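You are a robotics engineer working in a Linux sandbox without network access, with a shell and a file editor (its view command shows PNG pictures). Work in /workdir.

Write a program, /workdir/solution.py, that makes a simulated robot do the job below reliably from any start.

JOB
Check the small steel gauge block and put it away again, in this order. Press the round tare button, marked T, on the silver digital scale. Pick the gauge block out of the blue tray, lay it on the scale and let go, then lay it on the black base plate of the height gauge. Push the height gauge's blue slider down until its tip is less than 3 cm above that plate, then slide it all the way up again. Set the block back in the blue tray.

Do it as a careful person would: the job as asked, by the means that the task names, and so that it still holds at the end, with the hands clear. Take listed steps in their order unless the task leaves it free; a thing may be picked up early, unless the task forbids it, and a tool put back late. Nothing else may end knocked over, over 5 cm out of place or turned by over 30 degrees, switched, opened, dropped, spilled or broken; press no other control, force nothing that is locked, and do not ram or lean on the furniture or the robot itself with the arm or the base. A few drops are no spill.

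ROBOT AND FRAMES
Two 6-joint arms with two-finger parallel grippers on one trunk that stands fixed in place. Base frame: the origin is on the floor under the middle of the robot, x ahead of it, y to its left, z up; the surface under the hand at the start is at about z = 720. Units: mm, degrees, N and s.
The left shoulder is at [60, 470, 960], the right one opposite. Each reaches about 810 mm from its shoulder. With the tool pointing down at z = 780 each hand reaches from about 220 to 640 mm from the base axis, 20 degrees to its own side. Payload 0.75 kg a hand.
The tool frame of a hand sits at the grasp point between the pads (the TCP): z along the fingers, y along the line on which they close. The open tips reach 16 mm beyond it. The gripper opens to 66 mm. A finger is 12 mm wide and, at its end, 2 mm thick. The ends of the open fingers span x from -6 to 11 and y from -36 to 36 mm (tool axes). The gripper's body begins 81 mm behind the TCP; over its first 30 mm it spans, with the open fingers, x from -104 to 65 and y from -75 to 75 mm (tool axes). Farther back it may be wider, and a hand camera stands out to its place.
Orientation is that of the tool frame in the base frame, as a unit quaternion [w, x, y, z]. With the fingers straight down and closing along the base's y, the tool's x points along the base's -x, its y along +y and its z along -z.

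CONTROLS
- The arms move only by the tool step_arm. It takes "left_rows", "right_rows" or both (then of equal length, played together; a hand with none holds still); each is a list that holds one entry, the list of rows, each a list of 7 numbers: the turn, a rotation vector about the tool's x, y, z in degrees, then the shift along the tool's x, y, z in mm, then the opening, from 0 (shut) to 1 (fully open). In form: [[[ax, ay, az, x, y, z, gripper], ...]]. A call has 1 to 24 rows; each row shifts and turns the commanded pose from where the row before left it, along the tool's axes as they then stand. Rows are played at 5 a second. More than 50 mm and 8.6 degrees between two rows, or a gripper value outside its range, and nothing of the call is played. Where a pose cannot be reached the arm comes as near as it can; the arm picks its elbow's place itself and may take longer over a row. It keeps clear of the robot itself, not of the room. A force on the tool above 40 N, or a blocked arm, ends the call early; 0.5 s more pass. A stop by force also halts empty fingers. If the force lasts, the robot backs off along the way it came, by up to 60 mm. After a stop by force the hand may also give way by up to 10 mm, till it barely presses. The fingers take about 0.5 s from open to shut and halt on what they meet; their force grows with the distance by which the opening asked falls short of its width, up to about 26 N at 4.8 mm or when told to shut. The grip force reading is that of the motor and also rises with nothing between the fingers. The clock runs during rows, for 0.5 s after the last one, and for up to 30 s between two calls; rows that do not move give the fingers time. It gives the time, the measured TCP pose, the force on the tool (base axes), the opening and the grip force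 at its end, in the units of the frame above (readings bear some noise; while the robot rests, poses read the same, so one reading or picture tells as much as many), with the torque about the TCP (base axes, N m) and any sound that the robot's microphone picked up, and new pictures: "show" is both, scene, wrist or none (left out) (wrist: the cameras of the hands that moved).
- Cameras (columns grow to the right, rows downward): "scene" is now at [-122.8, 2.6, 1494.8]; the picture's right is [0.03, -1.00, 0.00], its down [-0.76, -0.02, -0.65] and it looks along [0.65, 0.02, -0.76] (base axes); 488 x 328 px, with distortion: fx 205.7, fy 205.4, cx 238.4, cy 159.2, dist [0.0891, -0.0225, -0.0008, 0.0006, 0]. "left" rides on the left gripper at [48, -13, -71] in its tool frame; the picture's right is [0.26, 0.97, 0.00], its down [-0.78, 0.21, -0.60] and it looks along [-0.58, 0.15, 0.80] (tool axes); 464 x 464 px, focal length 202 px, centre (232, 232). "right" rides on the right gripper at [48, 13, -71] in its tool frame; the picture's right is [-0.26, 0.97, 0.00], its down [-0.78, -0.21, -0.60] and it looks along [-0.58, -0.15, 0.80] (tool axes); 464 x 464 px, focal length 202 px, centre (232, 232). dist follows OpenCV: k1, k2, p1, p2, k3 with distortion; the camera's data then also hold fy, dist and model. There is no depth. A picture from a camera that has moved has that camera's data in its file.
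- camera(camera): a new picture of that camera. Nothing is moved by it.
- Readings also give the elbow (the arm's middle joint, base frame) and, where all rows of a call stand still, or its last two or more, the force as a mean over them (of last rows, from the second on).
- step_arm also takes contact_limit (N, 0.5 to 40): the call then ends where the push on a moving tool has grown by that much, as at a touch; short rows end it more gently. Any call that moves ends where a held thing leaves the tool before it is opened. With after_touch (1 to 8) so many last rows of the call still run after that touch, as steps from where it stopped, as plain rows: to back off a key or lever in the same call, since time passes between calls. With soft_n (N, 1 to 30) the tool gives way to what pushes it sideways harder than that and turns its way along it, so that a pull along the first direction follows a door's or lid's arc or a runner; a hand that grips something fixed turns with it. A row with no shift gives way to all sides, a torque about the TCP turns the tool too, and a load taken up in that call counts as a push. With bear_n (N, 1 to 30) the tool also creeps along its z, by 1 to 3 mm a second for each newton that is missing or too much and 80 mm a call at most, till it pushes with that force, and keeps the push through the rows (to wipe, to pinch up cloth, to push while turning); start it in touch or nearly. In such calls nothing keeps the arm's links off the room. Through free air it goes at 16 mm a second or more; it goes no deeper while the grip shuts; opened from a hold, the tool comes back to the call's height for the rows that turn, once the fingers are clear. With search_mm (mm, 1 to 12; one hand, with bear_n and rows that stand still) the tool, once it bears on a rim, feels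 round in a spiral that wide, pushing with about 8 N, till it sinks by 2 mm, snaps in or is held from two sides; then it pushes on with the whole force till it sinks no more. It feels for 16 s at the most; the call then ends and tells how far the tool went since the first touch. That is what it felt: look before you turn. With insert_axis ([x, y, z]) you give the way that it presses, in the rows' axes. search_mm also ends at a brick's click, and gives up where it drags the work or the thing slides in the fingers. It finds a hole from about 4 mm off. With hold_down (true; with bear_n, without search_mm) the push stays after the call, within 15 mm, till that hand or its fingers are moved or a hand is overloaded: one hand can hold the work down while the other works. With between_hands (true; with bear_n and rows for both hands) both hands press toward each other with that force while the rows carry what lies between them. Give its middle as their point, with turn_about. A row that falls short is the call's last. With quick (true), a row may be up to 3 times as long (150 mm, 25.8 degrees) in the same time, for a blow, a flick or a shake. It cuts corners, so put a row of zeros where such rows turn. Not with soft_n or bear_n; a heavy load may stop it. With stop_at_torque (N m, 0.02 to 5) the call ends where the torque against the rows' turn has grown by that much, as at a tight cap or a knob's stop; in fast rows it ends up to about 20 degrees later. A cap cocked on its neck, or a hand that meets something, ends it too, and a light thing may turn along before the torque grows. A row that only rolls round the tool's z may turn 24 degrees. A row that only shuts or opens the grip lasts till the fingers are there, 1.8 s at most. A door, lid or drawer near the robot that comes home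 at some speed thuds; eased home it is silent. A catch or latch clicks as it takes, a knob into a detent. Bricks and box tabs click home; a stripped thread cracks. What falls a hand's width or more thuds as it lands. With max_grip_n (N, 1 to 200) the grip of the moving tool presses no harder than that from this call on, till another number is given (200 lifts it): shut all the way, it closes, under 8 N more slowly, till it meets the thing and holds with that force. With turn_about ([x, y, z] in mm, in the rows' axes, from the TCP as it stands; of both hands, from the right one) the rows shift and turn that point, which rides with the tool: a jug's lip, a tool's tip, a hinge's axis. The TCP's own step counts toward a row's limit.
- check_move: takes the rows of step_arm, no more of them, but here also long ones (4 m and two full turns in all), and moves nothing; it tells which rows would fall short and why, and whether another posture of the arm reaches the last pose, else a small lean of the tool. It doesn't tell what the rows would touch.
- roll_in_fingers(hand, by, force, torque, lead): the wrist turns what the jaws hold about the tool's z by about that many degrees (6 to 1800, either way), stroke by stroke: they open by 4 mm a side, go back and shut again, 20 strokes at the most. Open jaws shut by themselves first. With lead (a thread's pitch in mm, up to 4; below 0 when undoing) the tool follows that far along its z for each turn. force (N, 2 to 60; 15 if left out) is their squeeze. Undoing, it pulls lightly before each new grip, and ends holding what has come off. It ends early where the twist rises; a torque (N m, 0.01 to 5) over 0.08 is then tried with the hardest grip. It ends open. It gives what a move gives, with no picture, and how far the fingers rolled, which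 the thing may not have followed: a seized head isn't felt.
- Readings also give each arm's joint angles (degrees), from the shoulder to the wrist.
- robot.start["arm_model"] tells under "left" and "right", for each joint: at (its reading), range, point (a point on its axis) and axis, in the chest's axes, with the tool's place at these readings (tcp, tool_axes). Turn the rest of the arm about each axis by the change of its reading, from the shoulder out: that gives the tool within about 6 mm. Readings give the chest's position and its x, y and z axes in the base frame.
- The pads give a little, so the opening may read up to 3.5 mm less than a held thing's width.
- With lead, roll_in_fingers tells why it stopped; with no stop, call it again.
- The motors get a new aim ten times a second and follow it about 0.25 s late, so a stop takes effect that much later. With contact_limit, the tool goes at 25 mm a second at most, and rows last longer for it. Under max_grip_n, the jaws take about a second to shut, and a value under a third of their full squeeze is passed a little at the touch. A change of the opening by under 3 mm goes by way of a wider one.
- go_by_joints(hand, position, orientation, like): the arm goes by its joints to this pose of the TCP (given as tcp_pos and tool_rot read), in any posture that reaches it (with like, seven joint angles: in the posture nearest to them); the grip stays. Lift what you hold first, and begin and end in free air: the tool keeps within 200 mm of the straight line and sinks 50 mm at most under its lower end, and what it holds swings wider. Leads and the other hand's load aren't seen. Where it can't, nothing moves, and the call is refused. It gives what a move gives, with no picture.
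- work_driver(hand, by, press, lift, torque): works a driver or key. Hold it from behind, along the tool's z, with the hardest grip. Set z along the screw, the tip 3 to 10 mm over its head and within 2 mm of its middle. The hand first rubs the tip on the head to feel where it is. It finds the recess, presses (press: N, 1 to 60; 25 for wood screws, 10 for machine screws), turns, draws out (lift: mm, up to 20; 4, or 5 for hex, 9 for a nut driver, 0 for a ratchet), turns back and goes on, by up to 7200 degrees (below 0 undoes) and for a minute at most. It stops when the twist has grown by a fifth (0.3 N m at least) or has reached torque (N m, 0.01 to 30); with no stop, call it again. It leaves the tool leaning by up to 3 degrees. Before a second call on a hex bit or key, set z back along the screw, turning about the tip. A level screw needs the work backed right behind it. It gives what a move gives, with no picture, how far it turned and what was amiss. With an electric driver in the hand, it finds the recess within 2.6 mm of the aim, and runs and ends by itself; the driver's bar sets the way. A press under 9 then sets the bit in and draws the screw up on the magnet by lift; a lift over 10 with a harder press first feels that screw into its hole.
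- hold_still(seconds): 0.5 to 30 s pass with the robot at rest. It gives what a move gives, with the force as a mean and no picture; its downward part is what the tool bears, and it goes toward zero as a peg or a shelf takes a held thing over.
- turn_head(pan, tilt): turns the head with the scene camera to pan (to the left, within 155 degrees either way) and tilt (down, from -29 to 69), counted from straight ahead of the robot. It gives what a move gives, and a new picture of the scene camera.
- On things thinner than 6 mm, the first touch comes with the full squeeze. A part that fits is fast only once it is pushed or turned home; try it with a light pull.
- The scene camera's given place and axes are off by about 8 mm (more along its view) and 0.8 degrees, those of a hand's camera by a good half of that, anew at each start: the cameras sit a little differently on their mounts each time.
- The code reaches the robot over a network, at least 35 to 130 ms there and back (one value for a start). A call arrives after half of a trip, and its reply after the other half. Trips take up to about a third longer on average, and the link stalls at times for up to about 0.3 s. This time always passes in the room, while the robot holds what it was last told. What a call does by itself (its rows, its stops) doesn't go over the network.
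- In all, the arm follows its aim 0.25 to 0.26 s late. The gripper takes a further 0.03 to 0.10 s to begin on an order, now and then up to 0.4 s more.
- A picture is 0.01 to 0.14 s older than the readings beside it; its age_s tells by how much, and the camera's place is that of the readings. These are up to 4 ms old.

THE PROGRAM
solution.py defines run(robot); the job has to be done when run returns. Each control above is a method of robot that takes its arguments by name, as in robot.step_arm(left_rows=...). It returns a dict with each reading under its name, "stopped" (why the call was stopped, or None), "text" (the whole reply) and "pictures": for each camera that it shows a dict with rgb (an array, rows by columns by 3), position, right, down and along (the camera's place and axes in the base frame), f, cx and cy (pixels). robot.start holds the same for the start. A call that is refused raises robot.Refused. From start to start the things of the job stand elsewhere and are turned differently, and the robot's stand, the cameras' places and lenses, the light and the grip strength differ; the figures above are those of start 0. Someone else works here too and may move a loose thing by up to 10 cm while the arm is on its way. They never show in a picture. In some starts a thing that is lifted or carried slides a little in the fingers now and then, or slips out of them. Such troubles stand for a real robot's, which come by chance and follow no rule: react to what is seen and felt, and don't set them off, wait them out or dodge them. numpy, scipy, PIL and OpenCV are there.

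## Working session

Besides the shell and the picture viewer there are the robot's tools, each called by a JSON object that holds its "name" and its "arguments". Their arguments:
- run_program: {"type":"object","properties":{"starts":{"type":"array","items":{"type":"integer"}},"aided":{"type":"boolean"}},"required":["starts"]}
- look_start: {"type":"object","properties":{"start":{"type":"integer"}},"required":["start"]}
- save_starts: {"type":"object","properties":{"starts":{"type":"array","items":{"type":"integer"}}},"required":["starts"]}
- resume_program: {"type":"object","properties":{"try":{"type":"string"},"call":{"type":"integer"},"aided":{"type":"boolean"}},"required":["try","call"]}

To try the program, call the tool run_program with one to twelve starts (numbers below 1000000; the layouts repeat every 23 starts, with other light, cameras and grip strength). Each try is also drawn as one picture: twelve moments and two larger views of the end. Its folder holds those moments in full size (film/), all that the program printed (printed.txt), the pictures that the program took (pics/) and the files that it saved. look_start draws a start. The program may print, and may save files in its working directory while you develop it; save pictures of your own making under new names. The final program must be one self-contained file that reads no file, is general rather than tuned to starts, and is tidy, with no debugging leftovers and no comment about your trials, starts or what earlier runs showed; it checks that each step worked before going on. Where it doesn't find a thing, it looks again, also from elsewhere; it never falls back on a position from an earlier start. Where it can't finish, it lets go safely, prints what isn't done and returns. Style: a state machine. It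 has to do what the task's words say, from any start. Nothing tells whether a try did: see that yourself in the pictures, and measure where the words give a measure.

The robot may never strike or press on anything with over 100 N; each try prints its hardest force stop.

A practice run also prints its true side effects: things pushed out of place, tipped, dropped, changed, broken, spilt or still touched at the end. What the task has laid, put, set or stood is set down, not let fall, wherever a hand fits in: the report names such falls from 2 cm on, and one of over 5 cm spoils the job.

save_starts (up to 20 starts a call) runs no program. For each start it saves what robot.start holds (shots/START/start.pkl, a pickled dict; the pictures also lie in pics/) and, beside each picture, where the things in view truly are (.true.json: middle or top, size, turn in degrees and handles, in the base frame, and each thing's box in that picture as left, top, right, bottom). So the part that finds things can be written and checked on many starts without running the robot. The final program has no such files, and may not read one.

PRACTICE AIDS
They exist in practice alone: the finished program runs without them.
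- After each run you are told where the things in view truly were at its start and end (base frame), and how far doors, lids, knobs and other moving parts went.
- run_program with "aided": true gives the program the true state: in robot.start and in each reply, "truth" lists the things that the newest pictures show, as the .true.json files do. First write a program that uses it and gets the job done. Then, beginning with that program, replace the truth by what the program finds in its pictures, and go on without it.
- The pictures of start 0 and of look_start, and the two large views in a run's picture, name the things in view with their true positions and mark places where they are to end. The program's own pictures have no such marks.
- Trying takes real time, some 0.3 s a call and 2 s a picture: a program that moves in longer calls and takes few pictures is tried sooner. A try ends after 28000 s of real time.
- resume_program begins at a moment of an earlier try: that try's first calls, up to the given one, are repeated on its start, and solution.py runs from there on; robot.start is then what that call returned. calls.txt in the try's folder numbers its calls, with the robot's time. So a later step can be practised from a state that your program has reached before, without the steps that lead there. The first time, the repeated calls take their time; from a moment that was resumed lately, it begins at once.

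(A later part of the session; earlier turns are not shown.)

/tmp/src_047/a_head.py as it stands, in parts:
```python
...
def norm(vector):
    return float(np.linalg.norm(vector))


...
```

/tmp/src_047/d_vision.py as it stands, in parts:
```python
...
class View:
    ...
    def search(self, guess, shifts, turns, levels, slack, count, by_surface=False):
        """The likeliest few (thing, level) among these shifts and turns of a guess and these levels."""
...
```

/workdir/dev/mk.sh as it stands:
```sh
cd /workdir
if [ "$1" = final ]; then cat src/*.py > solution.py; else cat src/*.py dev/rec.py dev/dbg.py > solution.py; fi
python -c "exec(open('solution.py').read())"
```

View /workdir/runs/047_start325/film.png

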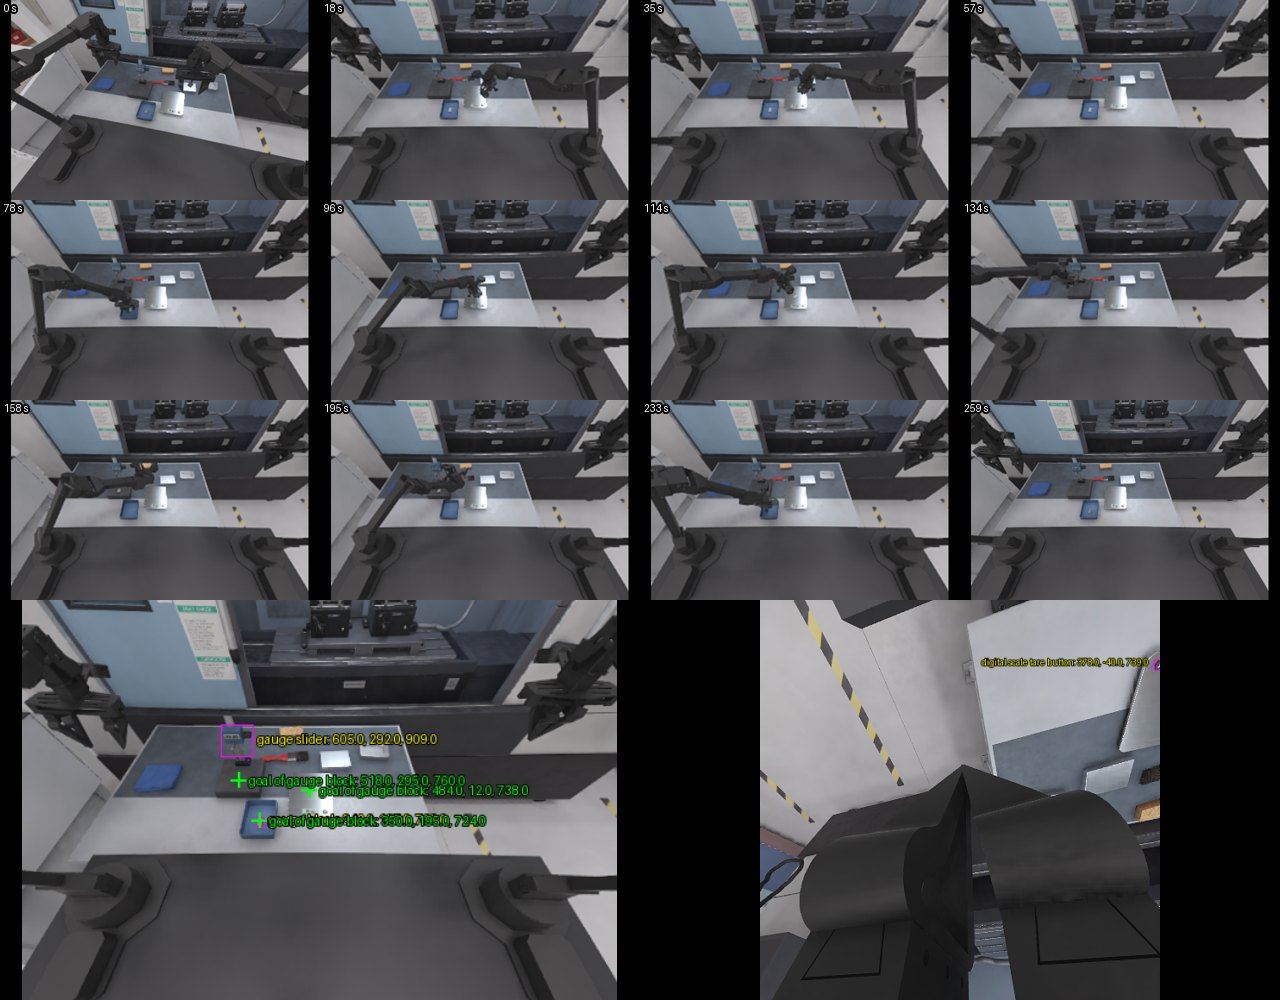

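```bash
cd /workdir && cat dev/rec.py | head -60 && sh dev/mk.sh && python - <<'E'
from PIL import Image
ims=[Image.open(f'/workdir/runs/047_start325/pics/{n}_right.png') for n in ('009','013','017','028','032','035')]
W=Image.new('RGB',(464*3,464*2))
for i,m in enumerate(ims): W.paste(m,(464*(i%3),464*(i//3)))
W.save('/tmp/t325.png')
E
```

```text
# ---- development only: recording
import pickle as _pk, time as _tm
class Rec:
    def __init__(s,robot): s._r=robot; s.log=[('start',{},robot.start)]; s.start=robot.start; s.Refused=robot.Refused
    def __getattr__(s,n):
        f=getattr(s._r,n)
        def g(**k):
            r=f(**k); s.log.append((n,k,r)); return r
        return g
    def dump(s): _pk.dump(s.log,open('log.pkl','wb'))
def _draw(v,things,name):
    s=2; im=cv2.resize(np.ascontiguousarray(v.rgb[:,:,::-1]),None,fx=s,fy=s,interpolation=cv2.INTER_CUBIC)
    things=[t for t in things if t]
    for t in things:
        i,n,to,f=v.matches(t,None,[o for o in things if o is not t],1.0)
        for u,ff in zip(v.pixels(t.to_world(t.edge_places()[i])),f): cv2.circle(im,tuple(np.rint((u+.5)*s-.5).astype(int)),1,(0,255,0) if ff>.3 else (0,0,255),-1)
    cv2.imwrite(name+'.jpg',np.ascontiguousarray(im[::-1,::-1]) if v.width==v.height else im)
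_F=None
def say(*a):
    global _F
    _F=_F or open('trace.txt','w')
    print(*[np.round(x,1).tolist() if isinstance(x,np.ndarray) else round(float(x),2) if isinstance(x,(float,np.floating)) else x for x in a],file=_F,flush=True)
```

View /tmp/t325.png

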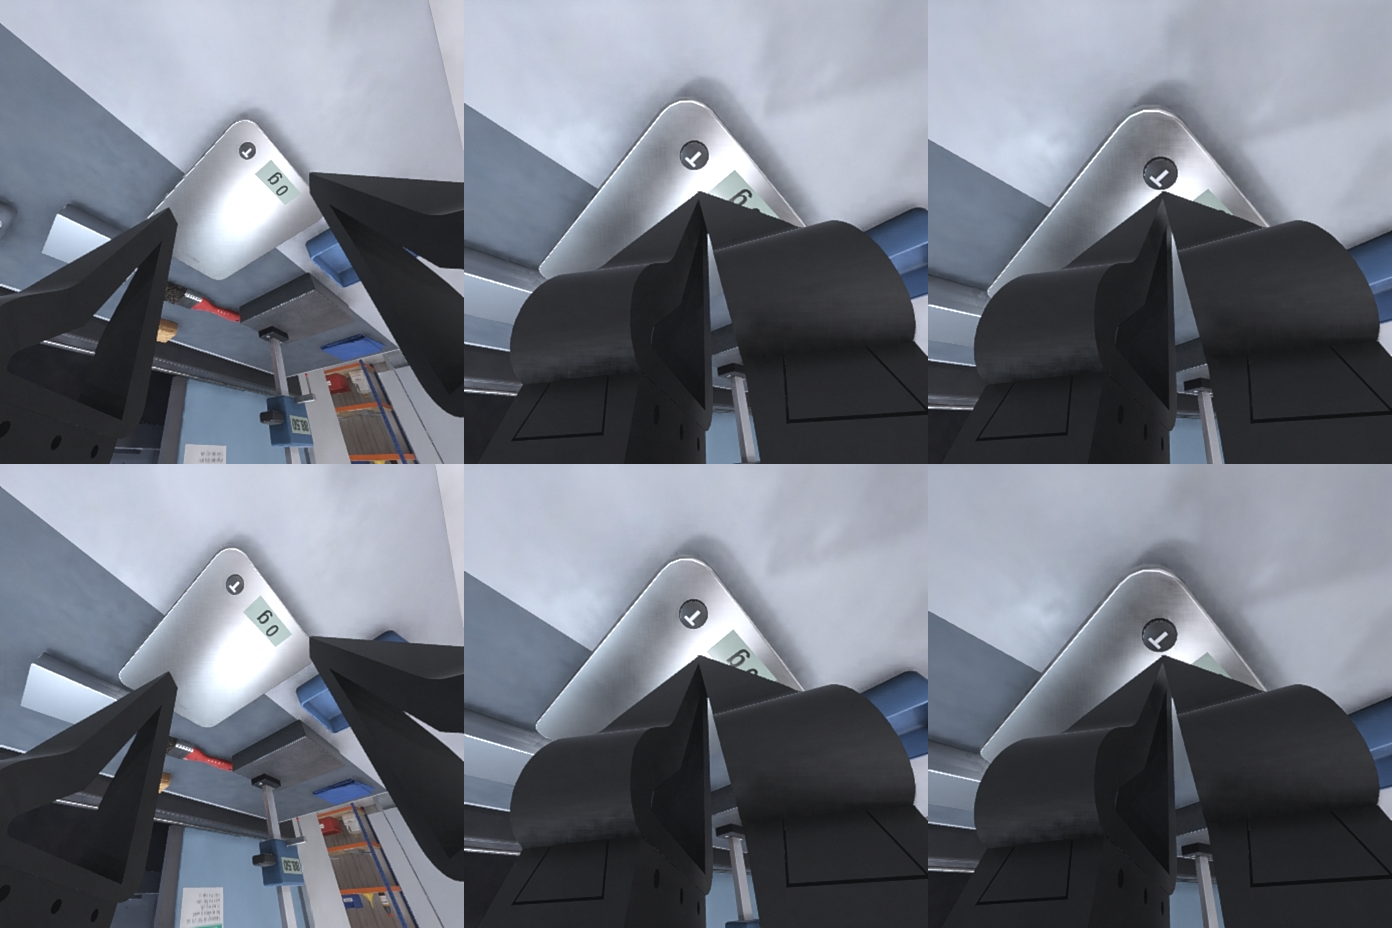

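{"name": "run_program", "arguments": {"starts": [325]}}

```text
start 325: the program ran to its end; ended at 239 s after 160 calls; force stops 0; side effects: none; picture: runs/048_start325/film.png
truly, at the start (base frame, mm): digital scale tare button middle [384.0, -40.0, 739.0], slid to -0.0 (shut 0.0, open 2.0); gauge block middle [350.0, 195.0, 728.0], turned -90.0 degrees; digital scale pan top [488.0, 15.0, 738.0], turned -90.0 degrees; height gauge plate top [518.0, 295.0, 760.0], turned -90.0 degrees; gauge slider middle [605.0, 292.0, 908.0], slid to 1.5 (shut 0.0, open 90.0); parts tray top [350.0, 195.0, 724.0], turned 0.0 degrees; digital scale middle [470.0, 15.0, 729.0], turned -90.0 degrees; height gauge middle [545.0, 295.0, 858.0], turned -90.0 degrees; parts tray middle [350.0, 195.0, 737.0], turned 0.0 degrees
truly, at the end (base frame, mm): digital scale tare button middle [384.0, -40.0, 739.0], slid to -0.0 (shut 0.0, open 2.0); gauge block middle [345.0, 195.0, 728.0], turned -91.0 degrees; digital scale pan top [488.0, 15.0, 738.0], turned -90.0 degrees; height gauge plate top [518.0, 295.0, 760.0], turned -90.0 degrees; gauge slider middle [605.0, 292.0, 909.0], slid to 0.1 (shut 0.0, open 90.0); parts tray top [350.0, 195.0, 724.0], turned 0.0 degrees
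truly, parts that move: digital scale tare button slides from 0 (shut) to 2 (open) mm: -0 at the start, -0 to 2 on the way, -0 at the end; gauge slider slides from 0 (shut) to 90 (open) mm: 1.5 at the start, -0 to 75.8 on the way, 0.1 at the end
The job is done.
```

```bash
cd /workdir && sh dev/mk.sh final && cmp solution.py /tmp/solution_047.py; cut -c1-230 runs/048_start325/trace.txt | head -50; cat dev/dbg.py | head -70
```

```text
== find 0 call 0
   #1 l 1.8 3 [331.9, 470.6, 1118.6] miss [1.9, 0.6, -1.4] F [12.3, -1.4, 8.2] w 66.4 0.0 j -15.2
   #2 l 2.7 0 [331.3, 470.6, 1118.5] miss  F [8.9, -0.1, 4.4] w 66.4 0.0 j -15.3
   #3 r 6.0 11 [329.4, -472.7, 1112.7] miss [-0.6, -2.7, -7.3] F [-2.7, 0.5, -9.8] w 66.0 0.0 j -15.6
   #4 r 6.9 0 [329.5, -472.8, 1113.0] miss  F [-2.7, 1.6, -8.8] w 66.0 0.1 j -15.6
  01ov OK tray 0.73 0.77 [342.5, 188.9, 720.0] -0.07 0.0 lv [0.0, 0.0, 0.0]  0.9s
  02ov OK scale 0.53 0.93 [466.9, 9.1, 720.0] -1.03 0.0 lv [0.0, 0.0, 0.0]  0.8s
  03ov OK gauge 0.46 0.72 [544.3, 294.7, 720.0] -0.2 1.04 lv [0.0, 0.0, 0.0]  1.0s
== tare 1 call 5
  plan_press right 60.0 8 0.3s
   #6 r 18.5 12 [373.6, -58.3, 892.0] miss [-0.5, -3.5, 5.2] F [-12.3, -18.3, -1.9] w 66.0 0.1 j 31.3
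   #7 r 19.3 0 [373.4, -58.0, 891.9] miss  F [-11.0, -15.7, -1.4] w 66.0 0.1 j 31.3
  04sv OK scale 0.69 0.82 [467.5, 22.2, 720.0] -0.02 0.0 lv [-1.8, 1.2, -0.4]  0.4s
   #8 r 21.4 4 [386.6, -28.1, 803.0] miss [1.9, -0.5, -0.0] F [-11.1, -15.7, 3.8] w 0.2 23.3 j 43.4
   #9 r 22.2 0 [386.8, -27.8, 803.0] miss  F [-10.9, -15.1, 3.3] w 0.2 23.4 j 43.4
  05tr OK scale 0.73 0.52 [467.4, 21.6, 720.0] -0.06 0.0 lv [-1.8, 1.2, 1.8]  0.2s
   #10 r 23.6 2 [386.8, -22.2, 779.9] miss [2.2, 5.9, 5.9] F [2.9, 4.6, 4.0] w 0.2 22.2 j 45.9
   #11 r 24.7 1 [383.9, -27.1, 772.5] miss [-0.7, 1.0, -1.5] F [3.6, 5.2, 5.4] w 0.2 22.7 j 46.2
   #12 r 25.5 0 [383.8, -27.3, 772.2] miss  F [3.7, 4.3, 4.7] w 0.2 22.8 j 46.2
  06tr OK scale 0.73 0.35 [467.4, 21.4, 720.0] -0.09 0.0 lv [-1.8, 1.2, 2.2]  0.2s
   #13 r 26.7 1 [383.8, -27.9, 766.6] miss [-0.7, 0.3, 0.0] F [3.4, 4.8, 3.8] w 0.2 22.5 j 46.7
   #14 r 27.8 1 [383.2, -30.9, 760.6] miss [-1.3, -2.7, -1.7] F [-9.3, -11.3, 4.5] w 0.2 23.1 j 47.3
   #15 r 28.8 1 [384.3, -30.1, 759.0] miss [-0.2, -1.9, 0.9] F [-8.8, -12.5, 8.0] w 0.2 22.7 j 47.5 heard: click
  sink 0.9 miss [-0.2, -1.9, 0.9]
   #16 r 29.8 1 [384.5, -29.9, 758.8] miss [0.2, 0.2, 3.3] F [-10.1, -14.6, 13.6] w 0.2 23.1 j 47.6
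   #17 r 31.2 3 [379.8, -35.9, 786.8] miss [-4.7, -6.0, -32.0] F [-1.0, -0.4, -9.1] w 0.2 22.7 j 44.4
   #18 r 32.5 2 [384.7, -30.1, 820.0] miss [0.2, -0.2, 1.2] F [-1.9, -1.7, -7.9] w 0.2 22.8 j 41.4
== pick 2 call 18
== seek_block 2 call 18
   #19 r 36.0 13 [324.2, -474.6, 1119.0] miss [-5.8, -4.6, -1.0] F [-1.5, 2.5, -9.8] w 0.2 22.6 j -17.9
   #20 r 37.0 1 [327.4, -471.2, 1124.7] miss [-2.6, -1.2, 4.7] F [-10.1, -1.7, -11.9] w 0.2 22.9 j -17.8
   #21 l 39.7 9 [328.1, 200.0, 876.9] miss [-1.3, 3.6, 3.4] F [-7.8, 9.1, 0.8] w 66.4 0.0 j 9.5
   #22 l 40.5 0 [328.3, 199.8, 876.9] miss  F [-6.5, 9.5, 2.6] w 66.4 0.0 j 9.6
  07sv OK tray 0.68 0.66 [348.0, 199.6, 720.0] 0.18 0.0 lv [1.0, -2.6, 0.3]  0.3s
  08sb OK 0 0.65 0.75 [349.1, 199.1, 724.0] 0.66 0.0 lv [1.0, -2.6, 0.3] tray 2.8s
  carry 0.65 left 14 0 44.0
   #23 l 46.2 5 [323.0, 195.1, 872.1] miss [3.7, -3.7, 0.4] F [2.7, -1.1, 4.4] w 66.4 0.0 j 9.6
   #24 l 47.1 0 [322.9, 195.2, 871.9] miss  F [2.6, -1.8, 5.1] w 66.4 0.1 j 9.6
  09sv OK tray 0.65 0.66 [348.8, 199.1, 720.0] 0.58 0.0 lv [0.5, -2.5, 1.3]  0.3s
  10fb OK 0 0.7 0.75 [348.1, 199.2, 724.0] 1.52 0.0 lv [0.5, -2.4, -0.3] tray 0.1s
   #25 l 49.2 4 [345.1, 203.3, 793.4] miss [-4.7, 4.1, -0.1] F [-7.8, 6.9, 4.9] w 44.2 0.1 j 21.9
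   #26 l 50.2 1 [350.4, 198.3, 793.4] miss [0.6, -0.9, -0.1] F [-7.8, 7.3, 3.3] w 44.2 0.0 j 22.6
   #27 l 51.0 0 [350.5, 198.2, 793.4] miss  F [-7.9, 7.8, 3.3] w 44.2 0.1 j 22.6
  11fb OK 0 0.7 0.75 [349.1, 199.8, 724.0] 1.94 0.0 lv [0.5, -2.4, -0.0] tray 0.2s
   #28 l 52.5 2 [353.2, 197.6, 763.2] miss [2.4, -2.2, 1.7] F [2.2, -2.0, 6.9] w 44.2 0.1 j 27.3
   #29 l 53.6 1 [351.8, 199.3, 761.6] miss [1.0, -0.5, 0.1] F [-1.5, 1.6, 2.7] w 44.2 0.0 j 27.4
   #30 l 54.5 0 [351.4, 199.5, 761.4] miss  F [-2.2, 2.2, 3.3] w 44.2 0.1 j 27.4
  12fb OK 0 0.68 0.75 [349.8, 200.2, 724.0] 1.18 0.0 lv [0.4, -2.1, 0.3] tray 0.2s
   #31 l 55.7 1 [351.1, 200.6, 755.4] miss [-0.4, 0.4, -0.3] F [-2.1, 1.1, 4.6] w 44.2 0.1 j 28.4
   #32 l 56.7 1 [349.6, 202.6, 749.8] miss [-1.9, 2.4, -0.6] F [-4.4, 3.8, 6.0] w 44.2 0.0 j 29.2
import sys as _sys
_N=[0]
def _wrap(cls,name,after):
    f=getattr(cls,name)
    def g(self,*a,**k):
        pre=(dict(self.things),self.block,self.support,a[0].level.copy()) if cls is Bench else None
        t0=_tm.process_time(); r=f(self,*a,**k); after(self,a,r,pre,_tm.process_time()-t0); return r
    setattr(cls,name,g)
_V=[]
def _enc(t): return None if t is None else ([k for k,m in list(MODELS.items())+list(enumerate(BLOCK_LIES+list(LEANING.values()))) if m is t.model][0],*t.place,t.yaw,t.travel)
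def _shot(kind):
    def after(b,a,r,pre,dt):
        if kind=='tr' and a[1].model in BLOCK_LIES+list(LEANING.values()): return
        if kind=='sb' and not r and _sys._getframe(3).f_code.co_name=='g' and _sys._getframe(2).f_code.co_name=='find_block': return
        v=a[0]; _N[0]+=1; tag=f'{_N[0]:02d}{kind}'
        t={'sv':lambda:b.things[a[1]],'tr':lambda:r,'sl':lambda:b.things['gauge'],'fb':lambda:b.block,'sb':lambda:b.block,'ov':lambda:r}[kind]()
        ok=bool(r) if isinstance(r,(bool,np.bool_,dict)) else r is not None
        say(' ',tag,'OK' if ok else 'FAIL',*((_enc(t)[0],t.score,t.seen,t.place,t.yaw,t.travel) if t and ok else ()),'lv',v.level,b.support if kind in('fb','sb') else '',f'{dt:.1f}s')
        things=b.all()+[b.block]
        if kind=='tr' and r: things=[x for x in things if x is not a[1]]+[r]
        if kind=='ov': things=[r]
        _draw(v,things,tag)
        _V.append(dict(tag=tag,rgb=v.rgb,f=v.f,centre=v.centre,rot=v.rot,eye=v.eye,pivot=v.pivot,clear=np.packbits(v.clear),level=pre[3],things={k:_enc(t) for k,t in pre[0].items()},block=_enc(pre[1]),support=pre[2],
            args=[_enc(x) if isinstance(x,Thing) else x for x in a[1:]],result=_enc(t) if ok else None,level_after=v.level,call=len(_R.log)-1))
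    return after
for _n,_k in (('survey','sv'),('track','tr'),('measure_slider','sl'),('find_block','fb'),('spot_block','sb'),('overview','ov')): _wrap(Bench,_n,_shot(_k))
def _st(h,a,r,pre,dt):
    R=h.reply; s=h.side; x=[l for l in R['text'].split('\n') if not l.startswith(('t:','left_','right_','chest','head','left joints','right joints','stops so far'))]
    say(f'   #{len(_R.log)-1}',s[0],R['t'],len(a[0]),h.pose.place,'miss',(h.pose.place-a[0][-1].place) if a[0] else '','F',R[s+'_contact_force'],'w',h.width,R[s+'_finger_force'],'j',R[s+'_joint angles'][1],*[l[:130] for l in x])
_wrap(Hand,'follow',_st)
for _n in ('find','tare','pick','drag','lay','put_back','check','tip','slide_down','slide_up','review','clear','recover','seek_block'):
    def _mk(n):
        f=getattr(Job,n)
        def g(self):
            say('==',n,self.step,'call',len(_R.log)-1)
            try: return f(self)
            except Trouble as e: say('!!',str(e)); raise
        setattr(Job,n,g)
    _mk(_n)
for _n in ('plan_press','plan_pull','plan_fork'):
    def _mk(n):
        f=globals()[n]
        def g(*a):
            t0=_tm.process_time(); r=f(*a); say(' ',n,r[0].side,*r[1:],f'{_tm.process_time()-t0:.1f}s'); return r
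        globals()[n]=g
    _mk(_n)
_best=Carries.best
def _g(c,b):
    r=_best(c,b)
    if b is c.bench.block: say('  carry',r[0],r[1] and r[1].side,*r[2:])
    return r
Carries.best=_g
_sink=Hand.sink
def _f(h,goal,*a,**k):
    r=_sink(h,goal,*a,**k); say('  sink',r,'miss',h.pose.place-goal.place); return r
Hand.sink=_f
_cp=changed_places
def changed_places(before,after,centre):
    r=list(_cp(before,after,centre)); _N[0]+=1; say('  %02dch'%_N[0],centre,'->',*r)
    old, new = (view.channels[0] - np.median(view.channels[0]) for view in (before, after))
    change = cv2.GaussianBlur(np.maximum(np.maximum(new - cv2.dilate(old, None), cv2.erode(old, None) - new), 0),(0,0),1.5)
    im=cv2.resize(np.vstack([after.rgb[:,:,::-1],np.dstack([np.clip(change*2500,0,255).astype(np.uint8)]*3)]),None,fx=2,fy=2)
    for i,p in enumerate(r):
        u=after.pixels(p)
        for dy in(0,after.height): cv2.circle(im,(int(u[0]*2),int((u[1]+dy)*2)),16,[(0,255,0),(0,255,255),(0,0,255)][i],1)
    cv2.imwrite('%02dch.jpg'%_N[0],im); _pk.dump([(dict(rgb=v.rgb,f=v.f,cx=v.centre[0]+.5,cy=v.centre[1]+.5),v.rot,v.eye,v.clear) for v in(before,after)]+[centre],open('%02dch.pkl'%_N[0],'wb'))
    return r
def run(robot):
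    global _R
    _R=Rec(robot)
```

```bash
cd /workdir && cat > dev/press.py <<'E'
import glob,re,sys,ast,numpy as np
rows=[]
for f in sorted(glob.glob('runs/*/trace.txt')):
    if f[5:8]<(sys.argv[1] if len(sys.argv)>1 else '020'): continue
    L=open(f).read().split('\n')
    for i,l in enumerate(L):
        if 'heard: click' in l and i+2<len(L) and L[i+1].startswith('  sink'):
            def P(l):
                m=re.search(r'#\d+ (\w) \S+ \d+ (\[.*?\]) miss (\[.*?\])? F (\[.*?\])',l)
                return (m[1],np.array(ast.literal_eval(m[2])),np.array(ast.literal_eval(m[4]))) if m else None
            a,b,c=P(L[i-1]),P(l),P(L[i+2])
            if a and b and c:
                rows.append((f[5:-10],b[0],a[2][2],b[2][2],np.linalg.norm(b[2]),c[2][2],np.linalg.norm(c[2]),b[1][2]-c[1][2],L[i+1].strip(),'stop' in L[i+2]))
rows.sort(key=lambda r:-r[6])
print(len(rows))
for r in rows[:25]+rows[-8:]: print(*[round(float(x),1) if isinstance(x,(float,np.floating)) else x for x in r])
A=np.array([r[2:8] for r in rows]); print(np.percentile(A,[0,5,25,50,75,95,100],axis=0).round(1))
E
python dev/press.py 020; grep -l "Could not press" runs/*/printed.txt | xargs grep -h -H "Could not press" | cut -c1-170
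```

```text
130
046_start258 r 8.1 14.9 16.9 30.1 32.0 0.5 sink 0.7 miss [0.2, -0.0, 0.1] False
041_start166 r 7.8 8.5 11.8 25.8 30.3 0.5 sink 0.1 miss [-1.6, -0.3, -3.0] False
027_start83 l 5.7 5.8 17.7 8.8 30.2 1.0 sink 1.7 miss [0.2, -0.8, 0.2] False
026_start74 r 7.6 9.9 11.5 27.4 29.4 0.9 sink 0.4 miss [-0.5, 0.1, -2.4] False
020_start57 r 4.3 7.5 20.5 9.8 28.9 0.9 sink 1.2 miss [-0.2, -1.4, -0.5] False
020_start48 r 6.2 8.5 28.1 11.4 28.6 0.2 sink 0.8 miss [-0.7, -0.1, -0.7] False
037_start5 r 6.2 9.2 12.5 22.4 27.3 1.3 sink 0.1 miss [-0.2, -1.0, 0.9] False
027_start85 l 6.8 8.2 18.9 10.1 27.2 1.2 sink 3.2 miss [-0.9, -0.4, 0.8] False
039_start129 r 6.4 10.4 14.9 22.1 27.0 0.2 sink 1.3 miss [-1.3, -1.4, -0.3] False
027_start92 r 5.3 8.0 17.9 13.2 26.6 0.1 sink 1.0 miss [-0.1, -0.2, 0.2] False
041_start163 r 5.8 6.8 17.7 10.4 26.6 0.7 sink 2.9 miss [1.6, 1.0, -0.2] False
026_start73 l 5.6 6.4 24.5 10.7 26.4 0.2 sink 0.5 miss [0.4, -0.3, -1.4] False
036_start115 r 4.8 7.9 25.0 11.9 26.1 0.2 sink 0.6 miss [-0.5, 0.0, -1.2] False
036_start106 l 4.5 9.7 23.4 11.2 26.1 -0.3 sink 0.4 miss [1.0, 0.3, -0.6] False
039_start143 r 8.1 9.4 9.8 24.9 25.9 0.5 sink 0.1 miss [-0.7, 0.1, -2.6] False
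026_start71 r 3.5 7.3 20.1 9.9 25.6 0.7 sink 0.6 miss [0.0, -1.2, -0.2] False
020_start52 l 5.8 7.8 9.0 12.0 24.8 1.0 sink 1.3 miss [-0.7, 0.3, -0.3] False
036_start117 r 6.1 7.1 28.3 10.7 24.7 0.2 sink 1.3 miss [-0.2, -1.1, -1.8] False
026_start81 l 5.4 6.1 22.7 9.2 24.6 0.8 sink 0.2 miss [-1.0, 0.2, 0.1] False
020_start56 l 5.6 7.7 19.5 14.0 24.4 0.4 sink 0 miss [-2.1, 2.0, 0.3] False
040_start5 r 7.0 9.9 14.0 20.6 24.3 0.8 sink 0 miss [-0.7, 0.2, -1.7] False
045_start2 r 5.0 4.8 9.5 9.7 24.2 0.9 sink 4.5 miss [-0.2, 1.9, -0.7] False
038_start126 r 6.0 6.1 27.7 10.2 24.1 0.1 sink 1.0 miss [0.4, 1.3, -1.2] False
037_start20 l 4.5 6.6 19.3 10.2 24.0 1.2 sink 0.1 miss [-1.1, 2.0, -0.5] False
041_start169 r 4.9 9.3 17.9 17.3 23.7 0.2 sink 1.0 miss [-0.0, -1.3, 0.9] False
042_start174 l 5.5 6.9 8.5 10.7 11.2 1.3 sink 4.6 miss [2.4, -2.0, -0.0] False
046_start255 r 5.8 6.5 9.5 9.1 11.1 0.0 sink 0.7 miss [2.3, 1.6, -0.1] False
042_start183 r 6.5 5.8 6.2 10.7 11.0 0.9 sink 4.1 miss [1.4, 0.9, 1.1] False
037_start0 r 4.2 6.8 8.1 10.1 10.3 0.5 sink 0.8 miss [0.0, 0.2, -0.7] False
036_start107 r 5.4 6.3 11.2 9.2 9.9 1.1 sink 0.3 miss [-0.6, -0.1, 1.2] False
029_start96 r 5.1 8.4 15.2 9.6 9.8 0.0 sink 0.6 miss [1.0, -0.7, 0.2] False
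020_start58 l 5.9 4.8 10.5 9.1 9.5 0.7 sink 0.7 miss [1.6, -1.5, -1.2] False
026_start80 r 4.0 3.6 14.5 6.2 7.5 0.4 sink 0.2 miss [1.4, -0.4, -0.4] False
[[ 3.5  3.6  4.6  6.2  7.5 -0.3]
 [ 3.9  4.9  7.3  9.1 11.2  0.1]
 [ 4.9  6.5  8.9 10.4 14.6  0.2]
 [ 5.6  7.2 12.3 11.9 19.4  0.5]
 [ 6.2  8.  16.9 14.  22.7  0.9]
 [ 7.4  9.8 24.8 21.7 27.3  1.3]
 [ 8.1 14.9 28.3 30.1 32.   1.5]]
runs/006_start14/printed.txt:Could not press the tare button: the right arm was stopped: stopped in row 2 (right hand): the force on the tool passed its limit at 40 N (th
runs/006_start14/printed.txt:Could not press the tare button: the right arm was stopped: stopped in row 3 (right hand): the force on the tool passed its limit at 40 N (th
runs/006_start5/printed.txt:Could not press the tare button: the right arm was stopped: stopped in row 3 (right hand): the force on the tool passed its limit at 49 N (the
runs/006_start5/printed.txt:Could not press the tare button: the right arm was stopped: stopped in row 3 (right hand): the force on the tool passed its limit at 40 N (the
runs/006_start5/printed.txt:Could not press the tare button: the right arm was stopped: stopped in row 3 (right hand): the force on the tool passed its limit at 44 N (the
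runs/006_start5/printed.txt:Could not press the tare button: the right arm was stopped: stopped in row 3 (right hand): the force on the tool passed its limit at 50 N (the
runs/006_start5/printed.txt:Could not press the tare button: the right arm was stopped: stopped in row 3 (right hand): the force on the tool passed its limit at 40 N (the
runs/006_start5/printed.txt:Could not press the tare button: the right arm was stopped: stopped in row 3 (right hand): the force on the tool passed its limit at 40 N (the
runs/006_start5/printed.txt:Could not press the tare button: the right arm was stopped: stopped in row 3 (right hand): the force on the tool passed its limit at 49 N (the
runs/013_start14/printed.txt:Could not press the tare button: no hand can get at the tare button.
runs/013_start14/printed.txt:Could not press the tare button: no hand can get at the tare button.
runs/013_start14/printed.txt:Could not press the tare button: no hand can get at the tare button.
runs/013_start14/printed.txt:Could not press the tare button: no hand can get at the tare button.
runs/013_start14/printed.txt:Could not press the tare button: no hand can get at the tare button.
runs/013_start14/printed.txt:Could not press the tare button: no hand can get at the tare button.
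runs/013_start14/printed.txt:Could not press the tare button: no hand can get at the tare button.
runs/013_start7/printed.txt:Could not press the tare button: no hand can get at the tare button.
runs/013_start7/printed.txt:Could not press the tare button: no hand can get at the tare button.
runs/013_start7/printed.txt:Could not press the tare button: no hand can get at the tare button.
runs/013_start7/printed.txt:Could not press the tare button: no hand can get at the tare button.
runs/013_start7/printed.txt:Could not press the tare button: no hand can get at the tare button.
runs/013_start7/printed.txt:Could not press the tare button: no hand can get at the tare button.
runs/013_start7/printed.txt:Could not press the tare button: no hand can get at the tare button.
runs/037_start0/printed.txt:Could not press the tare button: forced.
runs/037_start0/printed.txt:Could not press the tare button: forced.
runs/037_start0/printed.txt:Could not press the tare button: forced.
runs/037_start106/printed.txt:Could not press the tare button: forced.
runs/037_start106/printed.txt:Could not press the tare button: forced.
runs/037_start106/printed.txt:Could not press the tare button: forced.
runs/037_start108/printed.txt:Could not press the tare button: forced.
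runs/037_start108/printed.txt:Could not press the tare button: forced.
runs/037_start108/printed.txt:Could not press the tare button: forced.
runs/037_start18/printed.txt:Could not press the tare button: forced.
runs/037_start18/printed.txt:Could not press the tare button: forced.
runs/037_start18/printed.txt:Could not press the tare button: forced.
runs/037_start20/printed.txt:Could not press the tare button: forced.
runs/037_start20/printed.txt:Could not press the tare button: forced.
runs/037_start20/printed.txt:Could not press the tare button: forced.
runs/037_start3/printed.txt:Could not press the tare button: forced.
runs/037_start3/printed.txt:Could not press the tare button: forced.
runs/037_start3/printed.txt:Could not press the tare button: forced.
runs/037_start5/printed.txt:Could not press the tare button: forced.
runs/037_start5/printed.txt:Could not press the tare button: forced.
runs/037_start5/printed.txt:Could not press the tare button: forced.
runs/037_start9/printed.txt:Could not press the tare button: forced.
runs/037_start9/printed.txt:Could not press the tare button: forced.
runs/037_start9/printed.txt:Could not press the tare button: forced.
runs/047_start325/printed.txt:Could not press the tare button: the right arm was stopped: stopped in row 2 (right hand): the force on the tool passed its limit at 40 N (t
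```

```bash
cd /workdir && cat > solution.py <<'E'
def run(robot):
    s=robot.start
    print(s['t'],s['right_tcp_pos'],s['right_contact_force'],s.get('heard'),s['stopped'])
E
```

```text
(no output)
```

{"name": "resume_program", "arguments": {"try": "047_start325", "call": 16}}

```text
start 325: the program ran to its end; ended at 29 s after 0 calls; force stops 0; side effects: scale tare is still touched; picture: runs/049_start325/film.png
truly, at the start (base frame, mm): digital scale tare button middle [384.0, -40.0, 739.0], slid to -0.0 (shut 0.0, open 2.0); gauge block middle [350.0, 195.0, 728.0], turned -90.0 degrees; digital scale pan top [488.0, 15.0, 738.0], turned -90.0 degrees; height gauge plate top [518.0, 295.0, 760.0], turned -90.0 degrees; gauge slider middle [605.0, 292.0, 908.0], slid to 1.5 (shut 0.0, open 90.0); parts tray top [350.0, 195.0, 724.0], turned 0.0 degrees; digital scale middle [470.0, 15.0, 729.0], turned -90.0 degrees; height gauge middle [545.0, 295.0, 858.0], turned -90.0 degrees; parts tray middle [350.0, 195.0, 737.0], turned 0.0 degrees
truly, at the end (base frame, mm): digital scale tare button middle [384.0, -40.0, 739.0], slid to 0.5 (shut 0.0, open 2.0); gauge block middle [350.0, 195.0, 728.0], turned -90.0 degrees; digital scale pan top [488.0, 15.0, 738.0], turned -90.0 degrees; height gauge plate top [518.0, 295.0, 760.0], turned -90.0 degrees; gauge slider middle [605.0, 292.0, 908.0], slid to 1.5 (shut 0.0, open 90.0); parts tray top [350.0, 195.0, 724.0], turned 0.0 degrees; digital scale middle [470.0, 15.0, 729.0], turned -90.0 degrees; parts tray middle [350.0, 195.0, 737.0], turned 0.0 degrees; aluminium blank middle [650.0, -90.0, 732.0], turned -87.0 degrees; chip brush middle [675.0, 135.0, 728.0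], turned -84.0 degrees; height gauge middle [545.0, 295.0, 858.0], turned -90.0 degrees; milled part middle [710.0, -265.0, 732.0], turned -94.0 degrees
truly, parts that move: digital scale tare button slides from 0 (shut) to 2 (open) mm: -0 at the start, -0 to 0.5 on the way, 0.5 at the end; gauge slider slides from 0 (shut) to 90 (open) mm: 1.5 at the start, 1.5 to 1.5 on the way, 1.5 at the end
28.8 [383.0, -31.1, 758.1] [-11.8, -13.9, 5.3] None None
```

{"name": "resume_program", "arguments": {"try": "047_start325", "call": 17}}

```text
start 325: the program ran to its end; ended at 30 s after 0 calls; force stops 0; side effects: scale tare is still touched; picture: runs/050_start325/film.png
truly, at the start (base frame, mm): digital scale tare button middle [384.0, -40.0, 739.0], slid to -0.0 (shut 0.0, open 2.0); gauge block middle [350.0, 195.0, 728.0], turned -90.0 degrees; digital scale pan top [488.0, 15.0, 738.0], turned -90.0 degrees; height gauge plate top [518.0, 295.0, 760.0], turned -90.0 degrees; gauge slider middle [605.0, 292.0, 908.0], slid to 1.5 (shut 0.0, open 90.0); parts tray top [350.0, 195.0, 724.0], turned 0.0 degrees; digital scale middle [470.0, 15.0, 729.0], turned -90.0 degrees; height gauge middle [545.0, 295.0, 858.0], turned -90.0 degrees; parts tray middle [350.0, 195.0, 737.0], turned 0.0 degrees
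truly, at the end (base frame, mm): digital scale tare button middle [384.0, -40.0, 737.0], slid to 2.0 (shut 0.0, open 2.0); gauge block middle [350.0, 195.0, 728.0], turned -90.0 degrees; digital scale pan top [488.0, 15.0, 738.0], turned -90.0 degrees; height gauge plate top [518.0, 295.0, 760.0], turned -90.0 degrees; gauge slider middle [605.0, 292.0, 908.0], slid to 1.5 (shut 0.0, open 90.0); parts tray top [350.0, 195.0, 724.0], turned 0.0 degrees; digital scale middle [470.0, 15.0, 729.0], turned -90.0 degrees; parts tray middle [350.0, 195.0, 737.0], turned 0.0 degrees; aluminium blank middle [650.0, -90.0, 732.0], turned -87.0 degrees; chip brush middle [675.0, 135.0, 728.0], turned -84.0 degrees; height gauge middle [545.0, 295.0, 858.0], turned -90.0 degrees; milled part middle [710.0, -265.0, 732.0], turned -94.0 degrees
truly, parts that move: digital scale tare button slides from 0 (shut) to 2 (open) mm: -0 at the start, -0 to 2 on the way, 2 at the end; gauge slider slides from 0 (shut) to 90 (open) mm: 1.5 at the start, 1.5 to 1.5 on the way, 1.5 at the end
29.8 [386.3, -27.8, 756.8] [-11.9, -15.8, 7.4] click None
```

{"name": "resume_program", "arguments": {"try": "047_start325", "call": 18}}

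```text
start 325: the program ran to its end; ended at 31 s after 0 calls; force stops 1, the hardest at 40 N; side effects: scale tare is still touched; picture: runs/051_start325/film.png
truly, at the start (base frame, mm): digital scale tare button middle [384.0, -40.0, 739.0], slid to -0.0 (shut 0.0, open 2.0); gauge block middle [350.0, 195.0, 728.0], turned -90.0 degrees; digital scale pan top [488.0, 15.0, 738.0], turned -90.0 degrees; height gauge plate top [518.0, 295.0, 760.0], turned -90.0 degrees; gauge slider middle [605.0, 292.0, 908.0], slid to 1.5 (shut 0.0, open 90.0); parts tray top [350.0, 195.0, 724.0], turned 0.0 degrees; digital scale middle [470.0, 15.0, 729.0], turned -90.0 degrees; height gauge middle [545.0, 295.0, 858.0], turned -90.0 degrees; parts tray middle [350.0, 195.0, 737.0], turned 0.0 degrees
truly, at the end (base frame, mm): digital scale tare button middle [382.0, -40.0, 738.0], slid to 1.5 (shut 0.0, open 2.0); gauge block middle [350.0, 195.0, 728.0], turned -90.0 degrees; digital scale pan top [486.0, 14.0, 738.0], turned -91.0 degrees; height gauge plate top [518.0, 295.0, 760.0], turned -90.0 degrees; gauge slider middle [605.0, 292.0, 908.0], slid to 1.5 (shut 0.0, open 90.0); parts tray top [350.0, 195.0, 724.0], turned 0.0 degrees; digital scale middle [468.0, 14.0, 729.0], turned -91.0 degrees; parts tray middle [350.0, 195.0, 737.0], turned 0.0 degrees; aluminium blank middle [650.0, -90.0, 732.0], turned -87.0 degrees; chip brush middle [675.0, 135.0, 728.0], turned -84.0 degrees; height gauge middle [545.0, 295.0, 858.0], turned -90.0 degrees; milled part middle [710.0, -265.0, 732.0], turned -94.0 degrees
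truly, parts that move: digital scale tare button slides from 0 (shut) to 2 (open) mm: -0 at the start, -0 to 2 on the way, 1.5 at the end; gauge slider slides from 0 (shut) to 90 (open) mm: 1.5 at the start, 1.5 to 1.5 on the way, 1.5 at the end
30.9 [389.1, -25.9, 757.4] [7.3, 9.5, -0.1] None stopped in row 2 (right hand): the force on the tool passed its limit at 40 N (the readings are from after the stop); the commanded pose is now the measured one
```

{"name": "resume_program", "arguments": {"try": "047_start325", "call": 19}}

```text
start 325: the program ran to its end; ended at 32 s after 0 calls; force stops 1, the hardest at 40 N; side effects: none; picture: runs/052_start325/film.png
truly, at the start (base frame, mm): digital scale tare button middle [384.0, -40.0, 739.0], slid to -0.0 (shut 0.0, open 2.0); gauge block middle [350.0, 195.0, 728.0], turned -90.0 degrees; digital scale pan top [488.0, 15.0, 738.0], turned -90.0 degrees; height gauge plate top [518.0, 295.0, 760.0], turned -90.0 degrees; gauge slider middle [605.0, 292.0, 908.0], slid to 1.5 (shut 0.0, open 90.0); parts tray top [350.0, 195.0, 724.0], turned 0.0 degrees; digital scale middle [470.0, 15.0, 729.0], turned -90.0 degrees; height gauge middle [545.0, 295.0, 858.0], turned -90.0 degrees; parts tray middle [350.0, 195.0, 737.0], turned 0.0 degrees
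truly, at the end (base frame, mm): digital scale tare button middle [378.0, -40.0, 739.0], slid to -0.0 (shut 0.0, open 2.0); gauge block middle [350.0, 195.0, 728.0], turned -90.0 degrees; digital scale pan top [484.0, 12.0, 738.0], turned -91.0 degrees; height gauge plate top [518.0, 295.0, 760.0], turned -90.0 degrees; gauge slider middle [605.0, 292.0, 908.0], slid to 1.5 (shut 0.0, open 90.0); parts tray top [350.0, 195.0, 724.0], turned 0.0 degrees; digital scale middle [466.0, 12.0, 729.0], turned -91.0 degrees; parts tray middle [350.0, 195.0, 737.0], turned 0.0 degrees; aluminium blank middle [650.0, -90.0, 732.0], turned -87.0 degrees; chip brush middle [675.0, 135.0, 728.0], turned -84.0 degrees; height gauge middle [545.0, 295.0, 858.0], turned -90.0 degrees; milled part middle [710.0, -265.0, 732.0], turned -94.0 degrees
truly, parts that move: digital scale tare button slides from 0 (shut) to 2 (open) mm: -0 at the start, -0 to 2 on the way, -0 at the end; gauge slider slides from 0 (shut) to 90 (open) mm: 1.5 at the start, 1.5 to 1.5 on the way, 1.5 at the end
32.4 [384.3, -31.5, 801.3] [2.4, 2.6, -9.0] None None
```

```bash
cd /workdir && sh dev/mk.sh final && cmp solution.py /tmp/solution_047.py && echo restored
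```

```text
restored
```

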